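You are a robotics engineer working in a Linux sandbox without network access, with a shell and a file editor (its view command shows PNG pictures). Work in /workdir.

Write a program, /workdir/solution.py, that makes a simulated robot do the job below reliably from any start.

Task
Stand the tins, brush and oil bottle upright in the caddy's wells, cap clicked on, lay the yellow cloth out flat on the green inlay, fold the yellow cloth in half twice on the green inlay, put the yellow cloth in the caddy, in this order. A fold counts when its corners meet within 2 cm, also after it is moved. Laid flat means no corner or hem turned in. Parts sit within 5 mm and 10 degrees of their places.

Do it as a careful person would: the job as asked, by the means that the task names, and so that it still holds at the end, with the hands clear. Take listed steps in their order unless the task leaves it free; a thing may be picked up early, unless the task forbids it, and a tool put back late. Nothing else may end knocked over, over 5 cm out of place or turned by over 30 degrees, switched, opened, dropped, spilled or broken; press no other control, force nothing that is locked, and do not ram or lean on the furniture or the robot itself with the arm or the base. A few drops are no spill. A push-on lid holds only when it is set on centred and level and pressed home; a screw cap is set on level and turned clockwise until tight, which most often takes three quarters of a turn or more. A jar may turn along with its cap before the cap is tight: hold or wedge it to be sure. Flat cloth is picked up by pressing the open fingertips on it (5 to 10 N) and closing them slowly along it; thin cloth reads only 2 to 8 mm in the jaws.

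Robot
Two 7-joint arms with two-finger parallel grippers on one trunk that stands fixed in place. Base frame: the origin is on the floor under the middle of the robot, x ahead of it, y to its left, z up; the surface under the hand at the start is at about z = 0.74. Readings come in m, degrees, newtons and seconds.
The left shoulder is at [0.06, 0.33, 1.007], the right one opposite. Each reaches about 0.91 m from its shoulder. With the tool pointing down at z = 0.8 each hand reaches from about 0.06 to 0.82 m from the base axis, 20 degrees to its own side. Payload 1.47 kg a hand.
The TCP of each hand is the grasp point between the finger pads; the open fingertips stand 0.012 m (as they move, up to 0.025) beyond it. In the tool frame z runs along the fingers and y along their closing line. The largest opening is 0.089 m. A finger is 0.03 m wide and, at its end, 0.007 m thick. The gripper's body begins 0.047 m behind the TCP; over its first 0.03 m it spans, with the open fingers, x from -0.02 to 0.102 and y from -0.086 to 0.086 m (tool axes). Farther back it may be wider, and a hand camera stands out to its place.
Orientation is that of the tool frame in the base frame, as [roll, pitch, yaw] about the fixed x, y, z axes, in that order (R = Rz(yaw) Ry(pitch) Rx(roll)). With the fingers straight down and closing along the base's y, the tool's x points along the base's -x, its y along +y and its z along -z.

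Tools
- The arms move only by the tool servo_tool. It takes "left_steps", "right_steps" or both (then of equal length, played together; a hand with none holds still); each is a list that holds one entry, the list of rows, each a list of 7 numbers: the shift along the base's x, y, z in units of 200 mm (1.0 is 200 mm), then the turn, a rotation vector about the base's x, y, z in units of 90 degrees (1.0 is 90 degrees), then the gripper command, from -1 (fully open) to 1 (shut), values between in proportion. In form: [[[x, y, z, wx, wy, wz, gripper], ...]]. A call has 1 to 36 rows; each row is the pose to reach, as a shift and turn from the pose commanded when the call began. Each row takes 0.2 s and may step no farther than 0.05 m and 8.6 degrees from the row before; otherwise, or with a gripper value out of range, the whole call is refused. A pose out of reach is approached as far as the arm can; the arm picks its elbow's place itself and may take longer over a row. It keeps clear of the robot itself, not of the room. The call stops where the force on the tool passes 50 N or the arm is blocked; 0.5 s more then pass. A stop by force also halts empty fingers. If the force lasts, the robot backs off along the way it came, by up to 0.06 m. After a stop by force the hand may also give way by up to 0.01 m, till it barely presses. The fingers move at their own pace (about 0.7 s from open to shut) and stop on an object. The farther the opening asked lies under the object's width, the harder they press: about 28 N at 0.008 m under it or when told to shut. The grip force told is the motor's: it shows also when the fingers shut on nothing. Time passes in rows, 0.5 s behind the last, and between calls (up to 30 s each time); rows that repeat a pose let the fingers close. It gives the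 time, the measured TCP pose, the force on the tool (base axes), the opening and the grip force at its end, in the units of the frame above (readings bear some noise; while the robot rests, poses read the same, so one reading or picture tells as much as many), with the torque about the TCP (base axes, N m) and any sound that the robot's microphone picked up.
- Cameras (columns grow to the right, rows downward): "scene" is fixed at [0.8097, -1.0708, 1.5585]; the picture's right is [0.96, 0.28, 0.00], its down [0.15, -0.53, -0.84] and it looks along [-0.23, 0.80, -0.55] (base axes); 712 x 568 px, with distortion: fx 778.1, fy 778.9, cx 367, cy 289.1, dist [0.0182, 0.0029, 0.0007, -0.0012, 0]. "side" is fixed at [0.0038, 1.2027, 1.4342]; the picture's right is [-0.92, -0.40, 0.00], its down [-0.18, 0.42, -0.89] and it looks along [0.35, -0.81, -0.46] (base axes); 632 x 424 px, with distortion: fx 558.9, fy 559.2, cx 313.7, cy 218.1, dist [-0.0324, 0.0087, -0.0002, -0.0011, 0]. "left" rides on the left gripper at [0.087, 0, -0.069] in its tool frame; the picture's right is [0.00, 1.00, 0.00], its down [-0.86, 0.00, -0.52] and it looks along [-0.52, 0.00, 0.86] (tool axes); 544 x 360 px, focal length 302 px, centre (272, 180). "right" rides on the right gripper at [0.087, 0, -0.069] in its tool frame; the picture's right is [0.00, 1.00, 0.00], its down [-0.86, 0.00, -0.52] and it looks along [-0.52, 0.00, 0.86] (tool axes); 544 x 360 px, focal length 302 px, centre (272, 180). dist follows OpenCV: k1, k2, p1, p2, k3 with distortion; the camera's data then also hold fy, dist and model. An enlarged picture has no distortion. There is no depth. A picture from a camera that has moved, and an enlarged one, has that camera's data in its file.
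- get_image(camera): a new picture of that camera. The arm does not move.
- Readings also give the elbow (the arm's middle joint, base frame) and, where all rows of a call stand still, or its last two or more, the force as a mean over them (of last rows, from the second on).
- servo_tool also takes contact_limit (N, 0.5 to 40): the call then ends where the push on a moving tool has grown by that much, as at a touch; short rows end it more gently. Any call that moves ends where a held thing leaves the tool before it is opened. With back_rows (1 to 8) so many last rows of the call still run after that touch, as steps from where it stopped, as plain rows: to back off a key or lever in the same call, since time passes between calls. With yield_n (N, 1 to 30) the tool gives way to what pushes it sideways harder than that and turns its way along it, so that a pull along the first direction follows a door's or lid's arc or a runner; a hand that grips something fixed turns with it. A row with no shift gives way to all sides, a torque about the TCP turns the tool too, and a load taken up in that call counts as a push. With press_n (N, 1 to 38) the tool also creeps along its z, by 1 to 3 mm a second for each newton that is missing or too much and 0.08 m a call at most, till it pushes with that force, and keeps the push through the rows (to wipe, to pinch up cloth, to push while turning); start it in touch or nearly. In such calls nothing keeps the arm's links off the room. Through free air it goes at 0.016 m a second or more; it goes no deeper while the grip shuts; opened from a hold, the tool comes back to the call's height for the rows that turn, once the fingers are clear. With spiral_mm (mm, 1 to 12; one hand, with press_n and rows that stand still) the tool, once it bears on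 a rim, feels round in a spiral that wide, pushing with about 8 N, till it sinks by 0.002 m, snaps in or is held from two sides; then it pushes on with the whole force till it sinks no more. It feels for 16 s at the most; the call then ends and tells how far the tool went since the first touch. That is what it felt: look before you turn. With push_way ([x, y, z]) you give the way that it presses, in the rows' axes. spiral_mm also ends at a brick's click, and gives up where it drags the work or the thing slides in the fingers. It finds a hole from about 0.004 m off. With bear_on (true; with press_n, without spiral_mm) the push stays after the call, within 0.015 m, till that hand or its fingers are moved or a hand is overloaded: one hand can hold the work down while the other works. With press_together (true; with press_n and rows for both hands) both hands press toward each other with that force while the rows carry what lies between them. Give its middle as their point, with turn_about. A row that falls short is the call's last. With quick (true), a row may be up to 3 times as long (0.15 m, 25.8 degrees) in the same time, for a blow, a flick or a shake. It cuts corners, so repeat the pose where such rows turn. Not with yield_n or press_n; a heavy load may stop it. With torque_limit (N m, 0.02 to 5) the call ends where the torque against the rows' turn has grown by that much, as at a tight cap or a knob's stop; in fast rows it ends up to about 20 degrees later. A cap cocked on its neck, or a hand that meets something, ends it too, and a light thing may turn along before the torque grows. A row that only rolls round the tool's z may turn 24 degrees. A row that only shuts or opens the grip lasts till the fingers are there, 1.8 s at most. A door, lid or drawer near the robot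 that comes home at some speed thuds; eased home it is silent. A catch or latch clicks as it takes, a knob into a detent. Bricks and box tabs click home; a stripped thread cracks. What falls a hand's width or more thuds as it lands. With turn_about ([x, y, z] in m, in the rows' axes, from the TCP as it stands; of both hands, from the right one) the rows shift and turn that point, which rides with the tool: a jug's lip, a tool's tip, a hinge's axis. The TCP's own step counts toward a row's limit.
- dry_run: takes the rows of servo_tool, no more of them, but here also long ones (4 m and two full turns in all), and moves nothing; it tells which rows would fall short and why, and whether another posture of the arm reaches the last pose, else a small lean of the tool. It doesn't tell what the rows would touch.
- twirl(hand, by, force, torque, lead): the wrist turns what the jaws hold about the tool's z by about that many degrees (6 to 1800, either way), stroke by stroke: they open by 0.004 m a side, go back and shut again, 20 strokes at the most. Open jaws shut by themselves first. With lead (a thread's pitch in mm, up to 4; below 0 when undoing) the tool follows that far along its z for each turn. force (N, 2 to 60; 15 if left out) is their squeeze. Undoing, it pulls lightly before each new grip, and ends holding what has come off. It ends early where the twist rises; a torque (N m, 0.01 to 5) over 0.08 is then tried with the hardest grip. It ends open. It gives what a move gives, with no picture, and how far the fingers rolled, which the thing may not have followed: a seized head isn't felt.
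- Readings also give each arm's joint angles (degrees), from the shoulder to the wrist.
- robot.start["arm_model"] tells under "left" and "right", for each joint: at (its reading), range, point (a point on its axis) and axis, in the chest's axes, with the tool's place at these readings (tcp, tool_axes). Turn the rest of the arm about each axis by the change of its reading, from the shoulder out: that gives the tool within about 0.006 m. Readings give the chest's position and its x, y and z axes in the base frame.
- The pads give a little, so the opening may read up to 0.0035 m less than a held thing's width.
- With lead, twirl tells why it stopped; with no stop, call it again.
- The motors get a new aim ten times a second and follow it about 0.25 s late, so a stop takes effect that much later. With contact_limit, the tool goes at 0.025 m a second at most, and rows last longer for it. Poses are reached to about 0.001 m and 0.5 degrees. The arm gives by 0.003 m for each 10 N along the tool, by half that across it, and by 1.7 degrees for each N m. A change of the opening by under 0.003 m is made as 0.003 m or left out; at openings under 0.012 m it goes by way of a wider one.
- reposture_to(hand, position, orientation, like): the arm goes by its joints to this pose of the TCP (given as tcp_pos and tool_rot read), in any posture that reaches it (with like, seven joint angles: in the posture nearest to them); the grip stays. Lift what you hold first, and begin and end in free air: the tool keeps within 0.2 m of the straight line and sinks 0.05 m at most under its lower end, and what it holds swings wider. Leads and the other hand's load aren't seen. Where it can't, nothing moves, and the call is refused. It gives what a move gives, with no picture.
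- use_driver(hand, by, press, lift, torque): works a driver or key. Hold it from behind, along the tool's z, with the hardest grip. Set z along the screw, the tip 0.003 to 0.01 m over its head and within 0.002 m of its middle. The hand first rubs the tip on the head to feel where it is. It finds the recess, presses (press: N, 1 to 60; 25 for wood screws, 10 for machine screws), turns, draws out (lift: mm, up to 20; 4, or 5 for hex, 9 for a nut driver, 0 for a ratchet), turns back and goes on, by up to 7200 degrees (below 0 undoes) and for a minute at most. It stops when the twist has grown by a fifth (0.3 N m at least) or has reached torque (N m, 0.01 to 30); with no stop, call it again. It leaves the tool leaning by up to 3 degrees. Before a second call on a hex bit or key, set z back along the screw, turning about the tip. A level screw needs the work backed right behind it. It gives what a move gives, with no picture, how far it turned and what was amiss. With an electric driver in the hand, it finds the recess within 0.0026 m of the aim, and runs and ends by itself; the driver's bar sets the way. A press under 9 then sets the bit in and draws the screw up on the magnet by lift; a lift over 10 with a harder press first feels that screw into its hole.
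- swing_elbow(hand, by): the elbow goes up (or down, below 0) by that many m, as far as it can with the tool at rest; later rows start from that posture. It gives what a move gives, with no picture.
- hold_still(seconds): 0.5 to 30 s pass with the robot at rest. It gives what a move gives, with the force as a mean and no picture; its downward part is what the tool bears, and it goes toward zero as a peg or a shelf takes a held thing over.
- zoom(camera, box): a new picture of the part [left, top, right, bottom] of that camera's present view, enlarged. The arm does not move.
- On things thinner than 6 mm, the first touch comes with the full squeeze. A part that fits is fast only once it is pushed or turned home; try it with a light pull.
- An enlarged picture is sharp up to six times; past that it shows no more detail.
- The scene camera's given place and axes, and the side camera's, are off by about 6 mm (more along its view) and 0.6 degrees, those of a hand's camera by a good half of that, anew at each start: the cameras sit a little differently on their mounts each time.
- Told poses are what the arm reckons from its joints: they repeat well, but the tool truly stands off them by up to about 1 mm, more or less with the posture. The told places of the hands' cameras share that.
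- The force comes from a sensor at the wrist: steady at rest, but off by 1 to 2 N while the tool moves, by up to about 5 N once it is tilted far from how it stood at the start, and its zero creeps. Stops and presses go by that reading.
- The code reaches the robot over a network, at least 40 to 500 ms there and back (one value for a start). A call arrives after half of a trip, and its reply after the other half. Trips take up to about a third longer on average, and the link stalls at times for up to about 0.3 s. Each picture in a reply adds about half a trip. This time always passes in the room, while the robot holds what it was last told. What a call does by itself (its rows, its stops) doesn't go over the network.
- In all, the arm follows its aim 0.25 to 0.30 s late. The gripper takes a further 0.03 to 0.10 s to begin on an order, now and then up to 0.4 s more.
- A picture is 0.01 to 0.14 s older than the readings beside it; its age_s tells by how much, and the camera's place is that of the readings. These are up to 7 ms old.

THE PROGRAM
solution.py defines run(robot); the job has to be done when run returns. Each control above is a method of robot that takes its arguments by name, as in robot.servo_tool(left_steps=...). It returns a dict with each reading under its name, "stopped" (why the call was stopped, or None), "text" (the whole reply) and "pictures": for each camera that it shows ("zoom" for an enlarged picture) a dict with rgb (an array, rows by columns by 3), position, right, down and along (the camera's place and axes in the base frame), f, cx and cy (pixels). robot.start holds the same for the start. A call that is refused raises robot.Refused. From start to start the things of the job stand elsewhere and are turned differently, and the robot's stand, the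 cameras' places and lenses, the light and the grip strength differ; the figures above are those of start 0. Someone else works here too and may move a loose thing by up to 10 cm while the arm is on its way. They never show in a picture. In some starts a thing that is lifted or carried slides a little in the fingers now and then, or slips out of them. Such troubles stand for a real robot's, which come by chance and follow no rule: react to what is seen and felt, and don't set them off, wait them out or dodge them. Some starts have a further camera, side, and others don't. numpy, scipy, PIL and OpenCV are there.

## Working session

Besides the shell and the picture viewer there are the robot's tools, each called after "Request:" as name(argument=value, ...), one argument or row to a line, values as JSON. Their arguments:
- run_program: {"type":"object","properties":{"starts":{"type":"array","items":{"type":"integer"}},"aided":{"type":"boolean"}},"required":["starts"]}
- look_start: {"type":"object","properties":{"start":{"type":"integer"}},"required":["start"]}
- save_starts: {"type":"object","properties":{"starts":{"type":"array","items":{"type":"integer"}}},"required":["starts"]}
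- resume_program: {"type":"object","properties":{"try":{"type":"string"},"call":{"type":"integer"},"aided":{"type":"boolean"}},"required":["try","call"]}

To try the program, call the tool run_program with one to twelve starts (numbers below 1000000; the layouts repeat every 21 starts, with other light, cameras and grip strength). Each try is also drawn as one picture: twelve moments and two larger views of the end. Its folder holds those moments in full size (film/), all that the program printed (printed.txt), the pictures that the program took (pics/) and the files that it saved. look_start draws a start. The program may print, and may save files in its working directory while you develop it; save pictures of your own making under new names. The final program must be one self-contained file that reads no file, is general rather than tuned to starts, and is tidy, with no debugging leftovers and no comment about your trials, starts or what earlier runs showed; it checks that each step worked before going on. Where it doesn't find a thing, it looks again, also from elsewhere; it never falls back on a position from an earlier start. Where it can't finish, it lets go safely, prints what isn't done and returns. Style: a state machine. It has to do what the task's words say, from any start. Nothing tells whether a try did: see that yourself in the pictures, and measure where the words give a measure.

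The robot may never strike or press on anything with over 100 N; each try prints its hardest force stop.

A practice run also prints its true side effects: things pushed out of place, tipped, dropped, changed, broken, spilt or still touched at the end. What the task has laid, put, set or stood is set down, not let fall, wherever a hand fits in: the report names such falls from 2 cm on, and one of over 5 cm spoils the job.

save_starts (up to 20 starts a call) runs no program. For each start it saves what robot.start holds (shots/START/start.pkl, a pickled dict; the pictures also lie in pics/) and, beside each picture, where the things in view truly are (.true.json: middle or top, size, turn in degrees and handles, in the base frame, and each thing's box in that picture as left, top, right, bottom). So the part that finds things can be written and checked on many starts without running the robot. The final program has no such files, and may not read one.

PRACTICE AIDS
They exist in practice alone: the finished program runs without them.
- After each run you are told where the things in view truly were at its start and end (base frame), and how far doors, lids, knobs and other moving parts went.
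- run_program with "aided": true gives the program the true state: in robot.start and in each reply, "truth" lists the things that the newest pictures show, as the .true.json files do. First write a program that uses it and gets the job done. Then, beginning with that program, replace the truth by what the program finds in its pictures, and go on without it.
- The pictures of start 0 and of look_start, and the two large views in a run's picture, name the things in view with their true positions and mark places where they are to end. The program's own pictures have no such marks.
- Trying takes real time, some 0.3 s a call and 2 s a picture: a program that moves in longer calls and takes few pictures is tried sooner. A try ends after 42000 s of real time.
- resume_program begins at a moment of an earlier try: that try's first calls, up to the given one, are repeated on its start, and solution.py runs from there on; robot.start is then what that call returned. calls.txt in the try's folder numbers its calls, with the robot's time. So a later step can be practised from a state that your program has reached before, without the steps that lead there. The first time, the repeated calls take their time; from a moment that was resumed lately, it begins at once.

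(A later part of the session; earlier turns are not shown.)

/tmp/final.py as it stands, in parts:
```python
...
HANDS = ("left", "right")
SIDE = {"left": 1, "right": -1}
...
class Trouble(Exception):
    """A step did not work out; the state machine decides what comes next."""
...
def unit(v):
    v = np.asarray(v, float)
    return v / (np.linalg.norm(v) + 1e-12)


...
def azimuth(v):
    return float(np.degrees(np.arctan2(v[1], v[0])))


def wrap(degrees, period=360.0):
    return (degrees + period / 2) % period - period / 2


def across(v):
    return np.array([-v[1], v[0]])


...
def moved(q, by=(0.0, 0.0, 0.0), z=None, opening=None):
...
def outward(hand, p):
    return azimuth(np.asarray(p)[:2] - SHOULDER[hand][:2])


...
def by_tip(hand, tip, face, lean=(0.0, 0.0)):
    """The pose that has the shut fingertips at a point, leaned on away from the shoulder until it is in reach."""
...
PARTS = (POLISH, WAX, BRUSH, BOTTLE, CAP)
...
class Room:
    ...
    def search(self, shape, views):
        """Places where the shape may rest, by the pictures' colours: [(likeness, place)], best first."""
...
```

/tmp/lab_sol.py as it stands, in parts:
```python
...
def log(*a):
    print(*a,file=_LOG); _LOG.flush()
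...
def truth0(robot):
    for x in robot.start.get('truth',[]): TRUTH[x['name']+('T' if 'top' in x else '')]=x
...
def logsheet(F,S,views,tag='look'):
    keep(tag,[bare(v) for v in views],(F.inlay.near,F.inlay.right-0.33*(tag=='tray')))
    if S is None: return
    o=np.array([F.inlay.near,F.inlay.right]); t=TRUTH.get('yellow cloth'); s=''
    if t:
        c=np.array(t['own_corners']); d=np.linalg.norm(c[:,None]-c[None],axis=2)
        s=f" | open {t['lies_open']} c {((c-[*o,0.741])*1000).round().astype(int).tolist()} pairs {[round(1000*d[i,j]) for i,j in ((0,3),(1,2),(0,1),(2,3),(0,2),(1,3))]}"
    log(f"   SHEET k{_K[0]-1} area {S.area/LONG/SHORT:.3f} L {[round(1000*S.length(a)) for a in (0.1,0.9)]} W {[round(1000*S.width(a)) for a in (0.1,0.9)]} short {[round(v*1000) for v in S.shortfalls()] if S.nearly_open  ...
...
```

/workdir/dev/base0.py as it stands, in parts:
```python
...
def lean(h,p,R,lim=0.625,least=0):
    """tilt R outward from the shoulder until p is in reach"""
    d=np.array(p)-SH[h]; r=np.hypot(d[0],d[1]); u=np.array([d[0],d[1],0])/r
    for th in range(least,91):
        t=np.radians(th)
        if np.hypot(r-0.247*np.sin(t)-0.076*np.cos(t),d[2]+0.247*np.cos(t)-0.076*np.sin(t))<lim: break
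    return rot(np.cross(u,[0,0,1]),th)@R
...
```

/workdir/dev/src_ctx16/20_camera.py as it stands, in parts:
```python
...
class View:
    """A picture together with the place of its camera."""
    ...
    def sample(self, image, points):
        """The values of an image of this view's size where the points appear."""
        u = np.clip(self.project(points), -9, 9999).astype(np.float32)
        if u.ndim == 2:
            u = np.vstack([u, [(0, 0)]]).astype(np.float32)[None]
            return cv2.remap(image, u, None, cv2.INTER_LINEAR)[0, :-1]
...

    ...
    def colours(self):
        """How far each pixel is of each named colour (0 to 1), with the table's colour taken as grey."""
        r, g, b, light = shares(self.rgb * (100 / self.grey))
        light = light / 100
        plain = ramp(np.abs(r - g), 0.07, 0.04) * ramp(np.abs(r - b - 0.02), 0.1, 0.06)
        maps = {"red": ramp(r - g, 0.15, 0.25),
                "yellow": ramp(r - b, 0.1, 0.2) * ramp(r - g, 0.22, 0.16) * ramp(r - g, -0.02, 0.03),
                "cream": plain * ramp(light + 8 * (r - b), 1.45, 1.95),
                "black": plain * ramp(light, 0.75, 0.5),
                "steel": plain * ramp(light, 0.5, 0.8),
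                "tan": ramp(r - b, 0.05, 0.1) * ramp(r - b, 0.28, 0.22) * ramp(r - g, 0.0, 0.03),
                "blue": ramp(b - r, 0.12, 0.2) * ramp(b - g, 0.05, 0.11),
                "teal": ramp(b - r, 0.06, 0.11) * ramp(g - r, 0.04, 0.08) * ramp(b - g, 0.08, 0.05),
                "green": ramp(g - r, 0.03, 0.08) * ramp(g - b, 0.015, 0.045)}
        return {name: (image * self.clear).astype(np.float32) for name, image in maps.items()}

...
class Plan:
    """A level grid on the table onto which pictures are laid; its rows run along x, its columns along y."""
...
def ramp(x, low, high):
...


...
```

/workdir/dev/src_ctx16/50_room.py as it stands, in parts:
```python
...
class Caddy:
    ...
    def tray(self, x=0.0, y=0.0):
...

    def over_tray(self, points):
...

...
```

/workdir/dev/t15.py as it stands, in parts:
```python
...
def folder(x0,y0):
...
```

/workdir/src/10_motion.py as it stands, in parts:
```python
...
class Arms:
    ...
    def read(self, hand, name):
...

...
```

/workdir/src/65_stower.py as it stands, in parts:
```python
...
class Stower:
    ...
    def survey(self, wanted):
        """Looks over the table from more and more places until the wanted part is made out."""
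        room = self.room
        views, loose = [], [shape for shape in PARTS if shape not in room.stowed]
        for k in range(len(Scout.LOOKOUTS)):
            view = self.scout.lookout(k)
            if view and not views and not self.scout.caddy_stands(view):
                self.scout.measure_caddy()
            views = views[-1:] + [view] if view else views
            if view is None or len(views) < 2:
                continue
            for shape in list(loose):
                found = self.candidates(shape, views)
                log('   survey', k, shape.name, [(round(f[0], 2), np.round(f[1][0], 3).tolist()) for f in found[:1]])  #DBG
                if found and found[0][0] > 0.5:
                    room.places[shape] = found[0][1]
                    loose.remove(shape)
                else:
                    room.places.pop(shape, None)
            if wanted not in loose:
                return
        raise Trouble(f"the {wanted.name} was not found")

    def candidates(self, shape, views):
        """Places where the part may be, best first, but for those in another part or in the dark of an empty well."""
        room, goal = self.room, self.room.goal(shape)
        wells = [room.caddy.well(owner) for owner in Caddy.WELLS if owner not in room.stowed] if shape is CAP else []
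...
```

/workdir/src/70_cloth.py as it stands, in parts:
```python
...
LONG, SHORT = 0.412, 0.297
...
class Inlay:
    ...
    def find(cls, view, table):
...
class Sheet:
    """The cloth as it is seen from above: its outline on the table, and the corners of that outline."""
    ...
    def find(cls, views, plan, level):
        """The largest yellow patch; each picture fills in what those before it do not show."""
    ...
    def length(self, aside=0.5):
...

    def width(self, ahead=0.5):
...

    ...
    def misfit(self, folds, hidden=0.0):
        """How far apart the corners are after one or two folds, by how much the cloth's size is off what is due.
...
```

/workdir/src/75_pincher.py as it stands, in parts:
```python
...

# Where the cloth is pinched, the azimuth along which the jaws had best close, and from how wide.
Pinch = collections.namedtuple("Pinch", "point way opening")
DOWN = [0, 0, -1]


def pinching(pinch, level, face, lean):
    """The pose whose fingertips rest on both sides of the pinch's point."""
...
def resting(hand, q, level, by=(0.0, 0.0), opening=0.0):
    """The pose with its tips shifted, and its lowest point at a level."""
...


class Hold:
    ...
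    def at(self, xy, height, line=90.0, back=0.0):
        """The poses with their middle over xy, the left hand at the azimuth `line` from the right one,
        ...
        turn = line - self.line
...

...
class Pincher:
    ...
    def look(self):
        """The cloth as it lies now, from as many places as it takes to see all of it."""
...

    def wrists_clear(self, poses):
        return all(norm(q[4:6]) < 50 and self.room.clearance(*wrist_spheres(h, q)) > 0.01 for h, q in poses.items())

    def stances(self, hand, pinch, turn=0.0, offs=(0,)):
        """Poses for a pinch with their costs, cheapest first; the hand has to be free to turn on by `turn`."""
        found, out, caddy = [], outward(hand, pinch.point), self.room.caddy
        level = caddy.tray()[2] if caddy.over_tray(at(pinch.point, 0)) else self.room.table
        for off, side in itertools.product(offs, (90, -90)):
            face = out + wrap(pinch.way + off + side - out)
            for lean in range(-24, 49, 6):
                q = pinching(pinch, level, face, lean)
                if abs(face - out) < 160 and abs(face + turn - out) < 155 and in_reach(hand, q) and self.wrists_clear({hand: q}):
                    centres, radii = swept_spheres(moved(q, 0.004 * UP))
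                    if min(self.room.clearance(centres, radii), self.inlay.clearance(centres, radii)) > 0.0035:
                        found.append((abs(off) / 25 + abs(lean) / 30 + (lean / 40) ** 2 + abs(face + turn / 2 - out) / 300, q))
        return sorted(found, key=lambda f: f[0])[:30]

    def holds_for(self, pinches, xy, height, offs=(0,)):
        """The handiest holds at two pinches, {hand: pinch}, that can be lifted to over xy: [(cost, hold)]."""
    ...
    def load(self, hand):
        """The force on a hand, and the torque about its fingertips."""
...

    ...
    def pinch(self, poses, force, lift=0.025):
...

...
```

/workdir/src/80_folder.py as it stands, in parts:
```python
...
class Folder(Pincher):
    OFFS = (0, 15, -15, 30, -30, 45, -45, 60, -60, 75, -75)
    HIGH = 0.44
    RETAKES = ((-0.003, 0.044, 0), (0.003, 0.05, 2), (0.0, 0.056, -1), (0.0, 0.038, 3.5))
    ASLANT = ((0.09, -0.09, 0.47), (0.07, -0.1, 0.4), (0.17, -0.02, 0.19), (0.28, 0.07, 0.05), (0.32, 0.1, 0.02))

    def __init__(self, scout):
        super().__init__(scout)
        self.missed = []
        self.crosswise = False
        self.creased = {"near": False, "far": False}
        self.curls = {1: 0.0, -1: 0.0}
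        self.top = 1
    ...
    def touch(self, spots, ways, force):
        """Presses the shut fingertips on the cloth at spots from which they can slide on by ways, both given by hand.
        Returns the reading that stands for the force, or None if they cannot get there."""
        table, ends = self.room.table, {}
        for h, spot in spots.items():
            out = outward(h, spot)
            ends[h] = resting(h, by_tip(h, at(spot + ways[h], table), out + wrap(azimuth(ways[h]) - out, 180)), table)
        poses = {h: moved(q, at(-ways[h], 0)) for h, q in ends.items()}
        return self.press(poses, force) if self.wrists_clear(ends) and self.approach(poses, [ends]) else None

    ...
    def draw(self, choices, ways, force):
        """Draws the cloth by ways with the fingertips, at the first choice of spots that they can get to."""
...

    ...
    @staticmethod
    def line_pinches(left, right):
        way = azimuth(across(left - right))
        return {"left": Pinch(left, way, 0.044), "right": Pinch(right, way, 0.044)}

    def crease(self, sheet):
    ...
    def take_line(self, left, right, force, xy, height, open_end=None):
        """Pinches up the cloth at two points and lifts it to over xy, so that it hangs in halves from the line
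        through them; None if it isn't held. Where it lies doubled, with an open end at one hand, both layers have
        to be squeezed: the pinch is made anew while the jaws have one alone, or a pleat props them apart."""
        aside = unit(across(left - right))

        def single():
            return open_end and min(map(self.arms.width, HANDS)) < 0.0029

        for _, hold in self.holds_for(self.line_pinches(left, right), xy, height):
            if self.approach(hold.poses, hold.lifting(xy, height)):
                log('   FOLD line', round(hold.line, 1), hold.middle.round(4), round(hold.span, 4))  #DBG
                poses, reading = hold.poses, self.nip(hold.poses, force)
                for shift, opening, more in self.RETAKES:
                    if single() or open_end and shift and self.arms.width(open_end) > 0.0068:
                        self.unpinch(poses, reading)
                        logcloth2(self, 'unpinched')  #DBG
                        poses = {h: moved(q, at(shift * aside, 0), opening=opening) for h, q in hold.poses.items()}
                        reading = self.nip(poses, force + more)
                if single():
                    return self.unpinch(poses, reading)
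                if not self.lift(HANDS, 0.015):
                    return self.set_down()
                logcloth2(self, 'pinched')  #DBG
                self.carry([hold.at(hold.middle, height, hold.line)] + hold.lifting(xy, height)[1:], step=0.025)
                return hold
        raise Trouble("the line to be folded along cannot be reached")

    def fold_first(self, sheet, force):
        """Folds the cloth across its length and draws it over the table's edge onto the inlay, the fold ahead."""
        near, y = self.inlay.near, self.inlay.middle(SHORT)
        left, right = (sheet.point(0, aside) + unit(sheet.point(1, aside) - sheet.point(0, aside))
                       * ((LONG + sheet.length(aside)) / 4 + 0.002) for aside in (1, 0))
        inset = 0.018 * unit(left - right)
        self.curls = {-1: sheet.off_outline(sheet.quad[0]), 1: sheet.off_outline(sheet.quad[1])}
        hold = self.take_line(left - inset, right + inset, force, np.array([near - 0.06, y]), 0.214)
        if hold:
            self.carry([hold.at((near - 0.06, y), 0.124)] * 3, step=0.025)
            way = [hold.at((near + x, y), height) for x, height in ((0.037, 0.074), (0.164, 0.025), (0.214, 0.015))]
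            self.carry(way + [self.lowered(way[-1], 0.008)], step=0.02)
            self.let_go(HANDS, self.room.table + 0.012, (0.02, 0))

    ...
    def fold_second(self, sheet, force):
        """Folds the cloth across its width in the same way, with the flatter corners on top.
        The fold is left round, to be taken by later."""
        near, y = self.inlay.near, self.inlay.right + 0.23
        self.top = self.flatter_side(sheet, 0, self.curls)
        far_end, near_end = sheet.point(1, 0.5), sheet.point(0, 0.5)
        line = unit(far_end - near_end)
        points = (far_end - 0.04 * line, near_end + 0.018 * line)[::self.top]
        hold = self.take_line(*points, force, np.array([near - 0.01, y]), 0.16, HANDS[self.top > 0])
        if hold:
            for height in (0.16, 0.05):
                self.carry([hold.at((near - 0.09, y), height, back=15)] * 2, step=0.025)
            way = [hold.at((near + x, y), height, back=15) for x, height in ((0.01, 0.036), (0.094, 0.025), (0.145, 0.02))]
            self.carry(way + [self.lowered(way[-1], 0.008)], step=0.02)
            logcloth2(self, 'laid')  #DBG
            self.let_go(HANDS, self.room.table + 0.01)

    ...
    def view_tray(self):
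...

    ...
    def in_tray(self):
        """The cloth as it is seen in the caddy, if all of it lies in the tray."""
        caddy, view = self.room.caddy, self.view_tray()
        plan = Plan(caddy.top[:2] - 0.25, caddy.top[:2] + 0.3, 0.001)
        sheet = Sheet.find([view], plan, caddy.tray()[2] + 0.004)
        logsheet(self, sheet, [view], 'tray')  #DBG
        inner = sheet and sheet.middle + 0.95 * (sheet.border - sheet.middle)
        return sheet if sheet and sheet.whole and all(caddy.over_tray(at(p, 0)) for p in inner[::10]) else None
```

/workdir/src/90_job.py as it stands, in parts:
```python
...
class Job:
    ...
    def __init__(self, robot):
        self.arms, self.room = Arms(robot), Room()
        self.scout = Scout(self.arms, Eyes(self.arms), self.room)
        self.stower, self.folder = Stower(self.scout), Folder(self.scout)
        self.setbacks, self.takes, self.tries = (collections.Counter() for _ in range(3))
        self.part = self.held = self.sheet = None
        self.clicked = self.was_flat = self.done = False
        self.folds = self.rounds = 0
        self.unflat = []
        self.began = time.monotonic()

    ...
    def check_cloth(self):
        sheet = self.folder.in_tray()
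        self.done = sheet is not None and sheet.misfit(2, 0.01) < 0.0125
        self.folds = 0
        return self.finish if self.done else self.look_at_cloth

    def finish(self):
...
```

View /tmp/a.png

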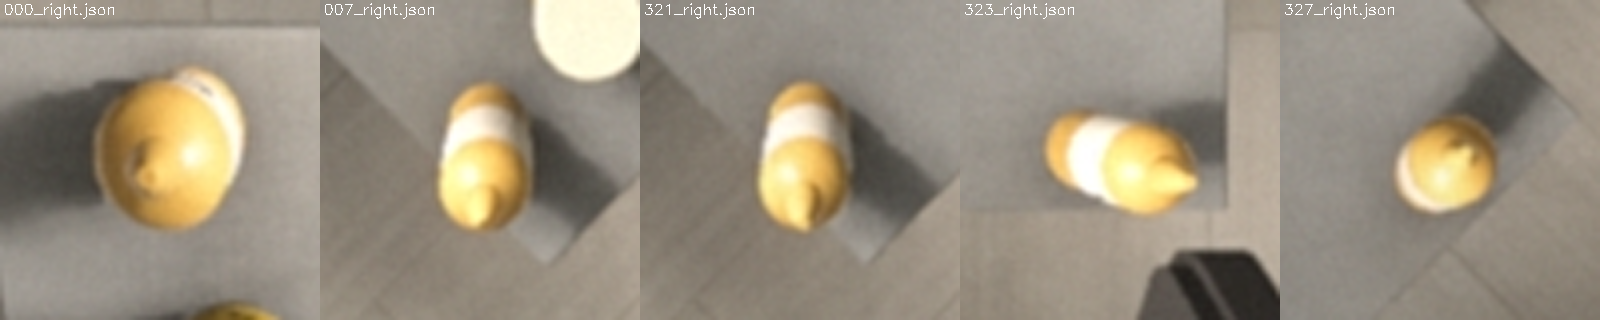

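```bash
cd /workdir; cat > /tmp/m.py <<'E'
import glob,re,ast,numpy as np
for f in sorted(glob.glob('runs/*/log.txt')):
    run=f.split('/')[1]
    if int(run[:3])<78: continue
    L=open(f).read().split('\n'); last=None
    for i,l in enumerate(L):
        if 'SHEET' in l: last=l
        if '===== fold_cloth_again' in l and last and ' c [[' in last:
            c=np.array(ast.literal_eval(re.search(r' c (\[\[.*?\]\])',last).group(1)))
            pr=[]
            for a,b in ((0,3),(1,2)):
                lo,hi=(a,b) if c[a,2]<c[b,2] else (b,a); pr.append(int(c[hi,0]-c[lo,0]))
            nips=[];line=None;res='';lean=''
            for k,m in enumerate(L[i+1:i+260]):
                if 'FOLD line' in m and line is None:
                    line=float(m.split()[2]); q=re.findall(r'\]\[(-?\d+), (-?\d+), (-?\d+)\]',L[i+k]); lean=[x[1] for x in q]
                if 'NIP' in m or ('PINCH' in m and not nips): nips.append(re.search(r'(NIP|PINCH) ([\d.]+) (\[.*?\])',m).group(2,3))
                if 'SHEET' in m: res=re.search(r'L .*?W \[.*?\]',m).group(0)+' '+m.split('pairs')[-1]; break
            if line is None: continue
            e=1 if abs(line)<90 else 0
            print(run,'under out',pr,'lean',lean[e:e+1],'open',[(n[0],round(1000*ast.literal_eval(n[1])[e],1)) for n in nips if len(ast.literal_eval(n[1]))>1][:4],res)
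E
python3 /tmp/m.py | cut -c1-190; cat dev/f2.py | head -60; cat dev/cz.py | head -40; grep -n "def by_tip" -A12 src/10_motion.py; grep -n "^def pose" -A40 src/10_motion.py | head -90; grep -n "^def shares" -A8 src/20_camera.py; grep -n "def zoom" -A16 src/20_camera.py
```

```text
078_start24 under out [2, -2] lean ['12'] open [('4.5', 4.3)] L [153, 158] W [221, 207]  [6, 6, 17, 14, 18, 12]
078_start24 under out [5, -4] lean ['6'] open [('4.5', 8.9), ('4.5', 12.0), ('4.5', 9.6)] 
078_start25 under out [6, 7] lean ['18'] open [('4.5', 6.3)] L [170, 147] W [213, 213]  [33, 5, 36, 7, 39, 5]
078_start27 under out [-5, -3] lean ['24'] open [('4.5', 3.6)] L [149, 154] W [220, 209]  [23, 20, 14, 4, 25, 20]
078_start27 under out [-6, -2] lean ['24'] open [('4.5', 3.6)] L [145, 154] W [218, 208]  [22, 22, 16, 3, 22, 22]
078_start28 under out [0, -2] lean ['12'] open [('4.5', 11.6), ('4.5', 4.0)] L [166, 152] W [210, 211]  [15, 26, 12, 10, 24, 20]
078_start29 under out [-2, 3] lean ['24'] open [('4.5', 3.7)] L [163, 151] W [210, 210]  [14, 21, 5, 11, 25, 11]
078_start30 under out [-3, 0] lean ['0'] open [('4.5', 4.3)] L [147, 149] W [210, 211]  [3, 5, 15, 13, 16, 12]
078_start30 under out [-4, -3] lean ['0'] open [('4.5', 11.2), ('4.5', 4.3)] L [145, 149] W [209, 207]  [6, 8, 12, 4, 9, 10]
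078_start32 under out [-3, -2] lean ['30'] open [('4.5', 4.0)] L [148, 162] W [209, 210]  [6, 22, 6, 23, 29, 3]
078_start32 under out [-6, 2] lean ['30'] open [('4.5', 10.8), ('4.5', 10.1), ('4.5', 10.1)] L [212, 167] W [216, 215]  [104, 84, 28, 17, 94, 97]
078_start33 under out [6, -4] lean ['0'] open [('4.5', 4.3)] L [166, 150] W [211, 205]  [14, 21, 13, 6, 19, 19]
078_start33 under out [-5, -7] lean ['0'] open [('4.5', 7.2), ('4.5', 4.0)] L [150, 151] W [207, 206]  [11, 5, 14, 3, 12, 6]
078_start35 under out [-7, -5] lean ['0'] open [('4.5', 11.1), ('4.5', 11.1), ('4.5', 3.7)] L [150, 164] W [210, 208]  [29, 20, 8, 2, 27, 22]
078_start35 under out [-2, 0] lean ['12'] open [('4.5', 3.7)] L [176, 148] W [210, 209]  [16, 42, 10, 44, 49, 7]
078_start35 under out [-2, -7] lean ['0'] open [('4.5', 5.2)] 
083_start9 under out [-5, -4] lean ['0'] open [('4.5', 3.9)] L [141, 173] W [204, 209]  [8, 37, 14, 44, 51, 8]
090_start0 under out [-5, -2] lean ['12'] open [('4.5', 3.2)] L [153, 150] W [210, 200]  [15, 17, 25, 20, 30, 16]
090_start1 under out [-3, -3] lean ['36'] open [('4.5', 2.3)] L [206, 207] W [279, 265]  [13, 7, 265, 278, 271, 272]
090_start1 under out [-3, -7] lean ['36'] open [('4.5', 2.3)] 
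090_start10 under out [-3, -3] lean ['0'] open [('4.5', 2.4)] L [209, 207] W [138, 136]  [4, 9, 260, 268, 269, 259]
090_start11 under out [-2, -1] lean ['30'] open [('4.5', 4.0)] L [149, 154] W [211, 206]  [8, 7, 8, 4, 11, 4]
090_start13 under out [4, -4] lean ['30'] open [('4.5', 4.7)] L [153, 148] W [211, 208]  [6, 10, 3, 12, 12, 8]
090_start18 under out [-6, -3] lean ['18'] open [('4.5', 4.3)] L [150, 151] W [212, 210]  [17, 9, 2, 17, 11, 17]
090_start2 under out [-7, -11] lean ['36'] open [('4.5', 3.8)] L [150, 151] W [211, 208]  [9, 5, 5, 10, 8, 13]
090_start20 under out [-8, -1] lean ['6'] open [('4.5', 2.2)] L [206, 210] W [280, 265]  [15, 19, 265, 268, 280, 253]
090_start5 under out [-4, -1] lean ['30'] open [('4.5', 4.8)] L [150, 150] W [212, 209]  [10, 2, 11, 4, 11, 6]
090_start6 under out [3, 7] lean ['12'] open [('4.5', 3.1)] L [152, 152] W [211, 211]  [4, 11, 5, 9, 12, 7]
090_start9 under out [-3, -2] lean ['0'] open [('4.5', 3.3)] L [151, 150] W [210, 209]  [10, 3, 14, 3, 13, 6]
105_start44 under out [-1, 5] lean ['24'] open [('4.5', 4.9)] L [154, 152] W [212, 210]  [3, 9, 3, 7, 9, 5]
105_start46 under out [-4, 0] lean ['24'] open [('4.5', 4.5)] L [152, 151] W [210, 208]  [4, 13, 3, 10, 13, 5]
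105_start48 under out [-3, 4] lean ['24'] open [('4.5', 5.3)] L [150, 151] W [211, 211]  [9, 17, 19, 3, 12, 17]
105_start54 under out [-2, -3] lean ['6'] open [('4.5', 2.3)] L [235, 162] W [228, 213]  [145, 108, 14, 35, 120, 133]
105_start56 under out [-4, -1] lean ['12'] open [('4.5', 2.3)] L [210, 171] W [204, 211]  [131, 127, 5, 14, 132, 127]
"""fold 2 by layer: order outer-top, inner-top, inner-bottom, outer-bottom"""
import sys,re,glob,numpy as np
def S(v): return '['+' '.join(f'{x:4.0f}' for x in v)+']'
for pat in sys.argv[1:]:
  for d in sorted(glob.glob('/workdir/runs/'+pat),key=lambda d:int(d.split('start')[-1])):
    L=open(d+'/log.txt').read().split('\n'); on=False; c0=None; pre=None
    for l in L:
        t=l.split()
        if not t: continue
        if t[0]=='=====':
            if t[1]=='fold_cloth_again': on=True; call=t[-1]; nips=[]; P=None; pre=c0; lay=None
            if t[1]=='fold_cloth': flat=c0
        if on and t[0] in('NIP',) or on and t[0]=='PINCH' and t[1]!='0.0': nips.append(t[1]+':'+','.join(f'{1000*float(x):.0f}' for x in re.findall(r'0\.\d+',l.split('[')[1])))
        if on and t[0]=='SLACK': nips.append('s')
        if on and t[0]=='pinched':
            P=np.array(eval(l.split('pinched')[1].split('tips')[0]),float); m=np.array(eval(l.split('tips')[1]))[:,:2].astype(float)
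        if t[0]=='SHEET' and ' c ' in l:
            c0=np.array(eval(re.search(r' c (.*) pairs',l).group(1)),float)
            if on and P is not None and pre is not None:
                u=m[0]-m[1]; u/=np.linalg.norm(u); n=np.array([u[1],-u[0]]); N=(P[:,:2]-m[1])@n
                near=np.argsort(flat[:,0])[:2]   
                inner=np.isin(np.arange(4),near); top=N<0
                o=[int(np.flatnonzero((inner==a)&(top==b))[0]) for a,b in ((0,1),(1,1),(1,0),(0,0))] if sum(top&inner)==1==sum(top&~inner) else None
                if o:
                    sg=np.sign(u[0]); e=c0-c0.mean(0); N0=(pre[:,:2]-m[1])@n; U0=pre[:,0]-pre[:,0].mean()
                    dm=np.linalg.norm(c0[:,None]-c0[None],axis=2).max()
                    print(d.split('/')[-1].replace('start',''),call,'LR'[int(sg<0)],'n0',S(abs(N0[o])-148.5),'u0',S(U0[o]),'n',S(abs(N[o])),'x',S(e[o,0]),'u',S(sg*e[o,1]),'z',S(c0[o,2]),f'{dm:3.0f}',' '.join(nips))
            on=False
"close views of the folded stack: cz.py RUN:k ..."
exec(open('/workdir/dev/ld.py').read())
out=[]
for a in sys.argv[1:]:
    run,ks=a.split(':')
    for k in ks.split(','):
        f=glob.glob(f'/workdir/runs/{run}/k{int(k):02d}_*.pkl')[0]; (views,o),t=pickle.load(open(f,'rb'))
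        v=View.__new__(View); v.__dict__.update(views[0]); c=np.array(t['own_corners']); m=np.array(t['centre'] if 'centre' in t else t['middle'])[:2]
        plan=Plan(m-0.125,m+0.125,0.00072); im=np.ascontiguousarray(plan.lay(v,c[:,2].mean())[0].astype(np.uint8)[...,::-1])
        for p in c: cv2.circle(im,tuple(plan.index(p)[::-1].astype(int)),2,(0,0,255),-1)
        im=np.ascontiguousarray(im[::-1,::-1]); cv2.putText(im,f"{run.split('start')[1]}:{k}",(3,14),0,0.5,(255,255,255),1); out.append(im[:345,:345])
while len(out)%4: out.append(0*out[0])
cv2.imwrite('/tmp/a.png',np.vstack([np.hstack(out[i:i+4]) for i in range(0,len(out),4)]))
128:def by_tip(hand, tip, face, lean=(0.0, 0.0)):
129-    """The pose that has the shut fingertips at a point, leaned on away from the shoulder until it is in reach."""
130-    q = pose(tip, face, lean, 0.0)
131-    while True:
132-        q[:3] = tip - tip_length(0.0) * axes(q)[:, 2]
133-        if norm(wrist(hand, q) - SHOULDER[hand]) < REACH - 0.004 or norm(q[4:6]) > 80:
134-            return q
135-        q[4:6] += heading(outward(hand, tip))
136-
137-
138-@functools.lru_cache(maxsize=256)
139-def hand_model(opening):
140-    """Spheres (x, y, z, radius in the tool's axes) that trace the fingers and cover the rest of the hand."""
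63:def pose(p, face=0.0, lean=(0.0, 0.0), opening=WIDE):
64-    """A hand pose. A single number as lean tips the fingers toward the camera's side."""
65-    if np.isscalar(lean):
66-        lean = lean * heading(face)
67-    return np.array([p[0], p[1], p[2], face, lean[0], lean[1], opening], float)
68-
69-
70-def moved(q, by=(0.0, 0.0, 0.0), z=None, opening=None):
71-    q = np.array(q, float)
72-    q[:3] += by
73-    if z is not None:
74-        q[2] = z
75-    if opening is not None:
76-        q[6] = opening
77-    return q
78-
79-
80-def lean_matrix(lean):
81-    return Rotation.from_rotvec([lean[1], -lean[0], 0.0], degrees=True).as_matrix()
82-
83-
84-def axes(q):
85-    """The tool's axes (columns) in the base frame."""
86-    c, s = heading(q[3])
87-    return lean_matrix(q[4:6]) @ np.array([[c, s, 0.0], [s, -c, 0.0], [0.0, 0.0, -1.0]])
88-
89-
90-def face_and_lean(frame, near):
91-    z = frame[:, 2]
92-    lean = unit(z[:2]) * np.degrees(np.arccos(np.clip(-z[2], -1, 1)))
93-    face = azimuth(lean_matrix(lean).T @ frame[:, 0])
94-    return near + wrap(face - near), lean
95-
96-
97-def outward(hand, p):
98-    return azimuth(np.asarray(p)[:2] - SHOULDER[hand][:2])
99-
100-
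101-def wrist(hand, q):
102-    z = axes(q)[:, 2]
103-    flange = q[:3] - 0.247 * z
--
173:def pose_of(hand, p, frame, opening):
174-    face, lean = face_and_lean(frame, outward(hand, p))
175-    return pose(p, face, lean, opening)
176-
177-
178-def wrist_spheres(hand, q):
179-    """The wrist, with the motor that stands out to one side of it or the other."""
180-    w = wrist(hand, q)
181-    side = unit(np.cross(axes(q)[:, 2], at(heading(outward(hand, w)), -0.15)))
182-    return w + np.outer((-0.11, 0.0, 0.11), side), np.array([0.045, 0.055, 0.045])
183-
184-
185-def arm_spheres(hand, q):
186-    """The hand and the forearm, with the elbow taken to be up."""
187-    centres, radii = hand_spheres(q)
188-    w = wrist(hand, q)
189-    span = min(norm(w - SHOULDER[hand]), 0.645)
190-    along = unit(w - SHOULDER[hand])
191-    a = (span ** 2 + 0.298 ** 2 - 0.351 ** 2) / (2 * span)
192-    elbow = SHOULDER[hand] + a * along + np.sqrt(max(0.298 ** 2 - a ** 2, 0)) * unit(UP - along[2] * along)
193-    forearm = np.linspace(w, elbow, 8)
194-    return np.vstack([centres, forearm]), np.concatenate([radii, np.full(8, 0.055)])
195-
196-
197-def gap_between(a, b):
198-    distance = np.linalg.norm(a[0][:, None] - b[0][None], axis=2)
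199-    return float((distance - a[1][:, None] - b[1][None]).min())
200-
201-
202-def arms_gap(left, right):
203-    return gap_between(arm_spheres("left", left), arm_spheres("right", right))
204-
205-
206-def by_hand(stations):
207-    """A list of {hand: pose} as {hand: [poses]}."""
208-    return {h: [poses[h] for poses in stations] for h in stations[0]}
209-
210-
211-class Arms:
212-    """Moves the hands along straight pieces between poses and keeps the last readings."""
213-
169:def shares(rgb, blur=0.8):
170-    """Each colour's share of a pixel's brightness, and that brightness."""
171-    image = cv2.GaussianBlur(rgb.astype(np.float32), (0, 0), blur) if blur else rgb.astype(np.float32)
172-    total = image.sum(-1) + 6
173-    return image[..., 0] / total, image[..., 1] / total, image[..., 2] / total, total / 3
174-
175-
176-def ramp(x, low, high):
177-    return np.clip((x - low) / (high - low), 0, 1)
148:    def zoom(self, camera, whole, points):
149-        """An enlarged picture of the part of the view `whole` that holds the points."""
150-        height, width = whole.rgb.shape[:2]
151-        u = whole.project(points)
152-        size = np.clip(max(np.ptp(u[:, 0]) / width, np.ptp(u[:, 1]) / height), 1 / 6, 1)
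153-        half = size * np.array([width, height]) / 2
154-        middle = np.clip((u.min(0) + u.max(0)) / 2, half, np.array([width, height]) - half)
155-        box = [int(round(v)) for v in (*(middle - half), *(middle + half))]
156-        return self.view(camera, self.arms.call("zoom", camera=camera, box=box)["pictures"]["zoom"])
157-
158-
159-def viewing(target, distance, face=0.0, slant=0.0, opening=WIDE):
160-    """The hand pose whose camera looks at the target; with no slant it looks straight down,
161-    with a positive one it stands off to the camera's side of the hand."""
162-    q = pose((0, 0, 0), face, 31.1 - slant, opening)
163-    frame = axes(q)
164-    along = frame @ np.array([-0.517, 0.0, 0.856])
```

```bash
cd /workdir; cp -r src dev/src_ctx17; cat > /tmp/p.py <<'E'
def rep(f,a,b):
    s=open('src/'+f).read(); assert s.count(a)==1,(f,a,s.count(a)); open('src/'+f,'w').write(s.replace(a,b))
rep('20_camera.py','''        maps = {"red": ramp(r - g, 0.15, 0.25),
                "yellow": ramp(r - b, 0.1, 0.2) * ramp(r - g, 0.22, 0.16) * ramp(r - g, -0.02, 0.03),
''','''        glaring = ramp(self.rgb[..., 0].astype(np.float32), 240, 252) * ramp(r - b, 0.03, 0.08)
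        maps = {"red": ramp(r - g, 0.15, 0.25),
                "yellow": np.maximum(ramp(r - b, 0.1, 0.2) * ramp(r - g, -0.02, 0.03), glaring) * ramp(r - g, 0.22, 0.16),
''')
rep('65_stower.py','''        """Looks over the table from more and more places until the wanted part is made out."""
        room = self.room
        views, loose = [], [shape for shape in PARTS if shape not in room.stowed]
''','''        """Looks over the table from more and more places until the wanted part is made out;
        failing that, the likeliest place is kept for a close look."""
        room = self.room
        views, doubtful, loose = [], [], [shape for shape in PARTS if shape not in room.stowed]
''')
rep('65_stower.py','''                    room.places.pop(shape, None)
            if wanted not in loose:
                return
        raise Trouble(f"the {wanted.name} was not found")
''','''                    room.places.pop(shape, None)
                    doubtful += [f for f in found[:1] if shape is wanted and f[0] > 0.33]
            if wanted not in loose:
                return
        if not doubtful:
            raise Trouble(f"the {wanted.name} was not found")
        room.places[wanted] = max(doubtful, key=lambda f: f[0])[1]
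''')
rep('75_pincher.py','''# Where the cloth is pinched, the azimuth along which the jaws had best close, and from how wide.
Pinch = collections.namedtuple("Pinch", "point way opening")
''','''# Where the cloth is pinched, the azimuth along which the jaws had best close, and from how wide.
# With `inward` the fingers have to lean that way, so that they bear on the cloth's very edge.
Pinch = collections.namedtuple("Pinch", "point way opening inward", defaults=[None])
''')
rep('75_pincher.py','''        found, out, caddy = [], outward(hand, pinch.point), self.room.caddy
        level = caddy.tray()[2] if caddy.over_tray(at(pinch.point, 0)) else self.room.table
''','''        found, out, level = [], outward(hand, pinch.point), self.floor(pinch.point)
''')
rep('75_pincher.py','''                q = pinching(pinch, level, face, lean)
                if abs(face''','''                q = pinching(pinch, level, face, lean)
                if pinch.inward is not None and q[4:6] @ pinch.inward < 11:
                    continue
                if abs(face''')
rep('75_pincher.py','''    def wrists_clear(self, poses):''','''    def floor(self, xy):
        """The height of what the cloth lies on."""
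        return self.room.caddy.tray()[2] if self.room.caddy.over_tray(at(xy, 0)) else self.room.table

    def wrists_clear(self, poses):''')
rep('80_folder.py','''        table, ends = self.room.table, {}
        for h, spot in spots.items():
            out = outward(h, spot)
            ends[h] = resting(h, by_tip(h, at(spot + ways[h], table), out + wrap(azimuth(ways[h]) - out, 180)), table)
''','''        ends = {}
        for h, spot in spots.items():
            out, level = outward(h, spot), self.floor(spot)
            ends[h] = resting(h, by_tip(h, at(spot + ways[h], level), out + wrap(azimuth(ways[h]) - out, 180)), level)
''')
rep('80_folder.py','''    RETAKES = ((-0.003, 0.044, 0), (0.003, 0.05, 2), (0.0, 0.056, -1), (0.0, 0.038, 3.5))
''','''    STRIP = 0.007
    RETAKES = ((-0.003, 0.0, 0.044, 0), (0.003, 0.006, 0.044, 0), (0.0, -0.002, 0.048, 2), (0.0, 0.006, 0.038, 3.5))
''')
rep('80_folder.py','''    def line_pinches(left, right):
        way = azimuth(across(left - right))
        return {"left": Pinch(left, way, 0.044), "right": Pinch(right, way, 0.044)}
''','''    def line_pinches(left, right, open_end=None):
        return {h: Pinch(point, azimuth(across(left - right)), 0.044, SIDE[h] * unit(right - left) if h == open_end else None)
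                for h, point in zip(HANDS, (left, right))}
''')
rep('80_folder.py','''        aside = unit(across(left - right))

        def single():
            return open_end and min(map(self.arms.width, HANDS)) < 0.0029

        for _, hold in self.holds_for(self.line_pinches(left, right), xy, height):
''','''        aside, pinches = unit(across(left - right)), self.line_pinches(left, right, open_end)

        def single():
            return open_end and self.arms.width(open_end) < 0.00305

        for _, hold in self.holds_for(pinches, xy, height) + self.holds_for(self.line_pinches(left, right), xy, height):
''')
rep('80_folder.py','''                for shift, opening, more in self.RETAKES:
                    if single() or open_end and shift and self.arms.width(open_end) > 0.0068:
''','''                for shift, deeper, opening, more in self.RETAKES:
                    if single() or open_end and self.arms.width(open_end) > 0.0075:
''')
rep('80_folder.py','''                        poses = {h: moved(q, at(shift * aside, 0), opening=opening) for h, q in hold.poses.items()}
''','''                        poses = {h: moved(q, at(shift * aside + deeper * pinches[open_end].inward, 0), opening=opening)
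                                 for h, q in hold.poses.items()}
''')
rep('80_folder.py','''        """Folds the cloth across its length and draws it over the table's edge onto the inlay, the fold ahead."""
''','''        """Folds the cloth across its length and draws it over the table's edge onto the inlay, the fold ahead.
        A narrow strip of the lower half is left to show: pinched there, it brings the upper half along."""
''')
rep('80_folder.py','''((LONG + sheet.length(aside)) / 4 + 0.002) for aside''','''((LONG + sheet.length(aside)) / 4 + 0.001 - self.STRIP / 2) for aside''')
rep('80_folder.py','''near_end + 0.018 * line)[::self.top]''','''near_end + 0.0115 * line)[::self.top]''')
rep('80_folder.py','''        """The cloth as it is seen in the caddy, if all of it lies in the tray."""
        caddy, view = self.room.caddy, self.view_tray()
        plan = Plan(caddy.top[:2] - 0.25, caddy.top[:2] + 0.3, 0.001)
        sheet = Sheet.find([view], plan, caddy.tray()[2] + 0.004)
        logsheet(self, sheet, [view], 'tray')  #DBG
        inner = sheet and sheet.middle + 0.95 * (sheet.border - sheet.middle)
        return sheet if sheet and sheet.whole and all(caddy.over_tray(at(p, 0)) for p in inner[::10]) else None
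''','''        """The cloth as it is seen in the caddy, if all of it lies in the tray, and how far its top layer stands back."""
        caddy, view = self.room.caddy, self.view_tray()
        level = caddy.tray()[2] + 0.004
        sheet = Sheet.find([view], Plan(caddy.top[:2] - 0.25, caddy.top[:2] + 0.3, 0.001), level)
        logsheet(self, sheet, [view], 'tray')  #DBG
        if sheet and sheet.whole and all(caddy.over_tray(at(p + 0.05 * (sheet.middle - p), 0)) for p in sheet.border[::10]):
            return sheet, sheet.ledge(view, level, self.top < 0)
        return None, 0.0

    def smooth(self, sheet, ledge, force):
        """Strokes the top layer of the cloth in the tray out toward the open side, where its corner stands back."""
        corner, along, inward = sheet.left_corner(self.top < 0)
        log('   SMOOTH', round(ledge * 1000, 1), force)  #DBG
        self.draw([{"right": corner + run * along + (ledge + 0.025) * inward} for run in (0.028, 0.045, 0.07)],
                  {"right": (0.002 - ledge) * inward}, force)
''')
open('src/70_cloth.py','a').write('''
    def left_corner(self, far):
        """The near or far left corner, with the ways from it along the left side and inward."""
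        corner = self.point(far, 1)
        return corner, unit(self.point(1 - far, 1) - corner), unit(self.point(far, 0) - corner)

    def ledge(self, view, level, far):
        """How far the top layer stands back from the left side at a corner; its edge shows as a step in brightness."""
        corner, along, inward = self.left_corner(far)
        light = np.log(view.rgb[..., :2].astype(np.float32).sum(-1) + 1)
        runs, depths, steps = np.arange(0.012, 0.075, 0.001)[:, None], np.arange(0, 0.042, 0.0005), []
        for slope in np.arange(-0.16, 0.09, 0.02):
            points = corner + runs[..., None] * along + (depths + slope * runs)[..., None] * inward
            rise = ndimage.gaussian_filter1d(view.sample(light, np.insert(points, 2, level, axis=-1)), 1.6, axis=1, order=1)
            rise -= ndimage.gaussian_filter1d(np.clip(rise, -0.01, 0.01), 8, axis=1)
            rise = np.percentile(rise, 35, axis=0) * (np.minimum(depths - 0.001, depths + slope * runs.max()) > 0.004)
            steps.append((rise.max(), depths[rise.argmax()]))
        step, depth = max(steps)
        log('   LEDGE', round(200 * step, 2), round(1000 * depth, 1))  #DBG
        return depth if step > 0.006 else 0.0
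''')
rep('90_job.py','''        sheet = self.folder.in_tray()
        self.done = sheet is not None and sheet.misfit(2, 0.01) < 0.0125
        self.folds = 0
        return self.finish if self.done else self.look_at_cloth
''','''        self.sheet, self.ledge = self.folder.in_tray()
        fits = self.sheet is not None and self.sheet.misfit(2, 0.01) < self.MISFIT[2]
        if fits and self.ledge > 0.009 and self.tries[self.smooth_cloth] < 3:
            return self.smooth_cloth
        self.done = fits and self.ledge < 0.0135
        self.folds = 0
        return self.finish if self.done else self.look_at_cloth

    def smooth_cloth(self):
        self.folder.smooth(self.sheet, self.ledge, 1.5 + 2.5 * self.tries[self.smooth_cloth])
        return self.check_cloth
''')
rep('90_job.py','''        self.folds = self.rounds = 0
''','''        self.folds = self.rounds = self.ledge = 0
''')
E
python3 /tmp/p.py && cat > dev/lab18.py <<'E'
Job.PATIENCE=2500
Job.MISFIT={1:0.02,2:0.045}
def _chk(self):
    self.sheet,self.ledge=self.folder.in_tray()
    n=self.tries[self.smooth_cloth]
    if self.sheet is not None: log('   TRAYFIT',round(1000*self.sheet.misfit(2,0.01),1))
    if self.sheet is not None and self.ledge>0.009 and n<3: return self.smooth_cloth
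    self.done=True
    return self.finish
Job.check_cloth=_chk
def run(robot):
    truth0(robot); J=Job(robot); J.run(); print('rounds',J.rounds,int(time.monotonic()-J.began))
E
dev/mk.sh dev/lab18.py; cat dev/ld.py; cat > /tmp/t.py <<'E'
exec(open('/workdir/dev/ld.py').read())
import json,types,time
# bottle likeness
def viewof(f,grey):
    j=json.load(open(f)); v=View.__new__(View); return j
print([l for l in open('/workdir/src/20_camera.py').read().split('\n') if 'def __init__' in l or 'def view' in l])
print(open('/workdir/src/20_camera.py').read().split('class View')[1][:900])
print(open('/workdir/src/50_room.py').read().split('class Room')[1][:1500])
E
python3 /tmp/t.py
```

```text
import glob,json,re,sys,pickle,time
exec(''.join(open(f).read() for f in sorted(glob.glob('/workdir/src/*.py')))); log=lambda *a:None
def calls(run):
    return {int(l.split()[0][1:]):l for l in open(f'/workdir/runs/{run}/log.txt') if l.startswith('#')}
def picname(run,n):
    "picture of my call number n (get_image / zoom)"
    C=calls(run); k=sum(1 for i,l in C.items() if i<=n and l.split()[1] in('get_image','zoom'))
    F=[f for f in sorted(glob.glob(f'/workdir/runs/{run}/pics/*.png'),key=lambda f:int(f.split('/')[-1].split('_')[0])) if not f.split('/')[-1].startswith('000')]
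    return F,k
def load(f,tool=None,corr=None,grey=None):
    d=json.load(open(f[:-4]+'.json')); d['rgb']=cv2.imread(f)[...,::-1]; return View(d,tool,corr,grey)
def pic(run,n):
    F,k=picname(run,n); return F[k-1]
def lastpose(run,n,h='R'):
    C=calls(run)
    for i in range(n,0,-1):
        m=re.search(' '+h+r'(\[[^]]*\])(\[[^]]*\]) F\[[^]]*\] w([\d.]+)',C.get(i,''))
        if m: return np.array(eval(m.group(1))+eval(m.group(2))+[float(m.group(3))],float)
def caddy_of(run):
    L=[l for l in re.findall(r'   caddy \[[^]]*\][^[]*\[[^]]*\]',open(f'/workdir/runs/{run}/log.txt').read()) if not l.endswith('[]')][-1]
    v=[float(x) for x in re.findall(r'-?\d+\.\d*(?:e-?\d+)?',L)]
    return Caddy(v[:3],v[3]),np.array(v[5:11])
['    def __init__(self, picture, tool=None, correction=None, grey=None):', '    def __init__(self, low, high, cell):', '    def __init__(self, arms):', '    def view(self, camera, picture):', 'def viewing(target, distance, face=0.0, slant=0.0, opening=WIDE):']
:
    """A picture together with the place of its camera."""

    def __init__(self, picture, tool=None, correction=None, grey=None):
        self.rgb = np.ascontiguousarray(picture["rgb"])
        self.grey = usual_grey(self.rgb) if grey is None else grey
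        self.position = np.array(picture["position"], float)
        self.axes = np.array([picture["right"], picture["down"], picture["along"]], float).T
        self.focal = np.array([picture["f"], picture.get("fy", picture["f"])], float)
        self.centre = np.array([picture["cx"], picture["cy"]], float) - 0.5
        self.distortion = np.array(picture.get("dist", np.zeros(5)), float)
        self.tool = tool
        self.told = self.position, self.axes
        if correction is not None:
            self.correct(correction)

    def correct(self, correction):
        """Applies a shift and a turn, both in the camera's own axes, to 
:
    """What is known of the table: its height, the caddy and the places of the parts."""

    def __init__(self):
        self.table = 0.74
        self.caddy = None
        self.places = {}
        self.stowed = []

    def goal(self, shape):
        if shape is CAP:
            return self.goal(BOTTLE)[0] + UP * (CAP_SEAT - BOTTLE.length / 2 + CAP.length / 2), UP
        return self.caddy.well(shape) + UP * shape.length / 2, UP

    def set_caddy(self, caddy):
        self.caddy = caddy
        self.places.update({shape: self.goal(shape) for shape in self.stowed})

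    def clearance(self, centres, radii=0.0, without=None):
        """From spheres to the nearest thing, leaving out the part named."""
        distances = [centres[..., 2] - self.table, self.caddy.distance(centres)]
        distances += [shape.distance(place, centres) for shape, place in self.places.items() if shape is not without]
        return float((np.min(distances, axis=0) - radii).min())

    def resting(self, shape, xy, axis):
        """The centres that the shape has when it rests over the points xy."""
        centres = np.concatenate([xy, np.full((len(xy), 1), self.table)], 1)
        caddy = self.caddy
        inside = (np.abs(caddy.local(centres)[:, :2]) < caddy.HALF).all(1)
        sunk = caddy.over_tray(centres)
        for owner, (_, radius) in caddy.WELLS.items():
            if standing(axis) and radius > shape.hold.width / 2:
                sunk |= np.linalg.norm(xy - caddy.well(owner)[:2],
```

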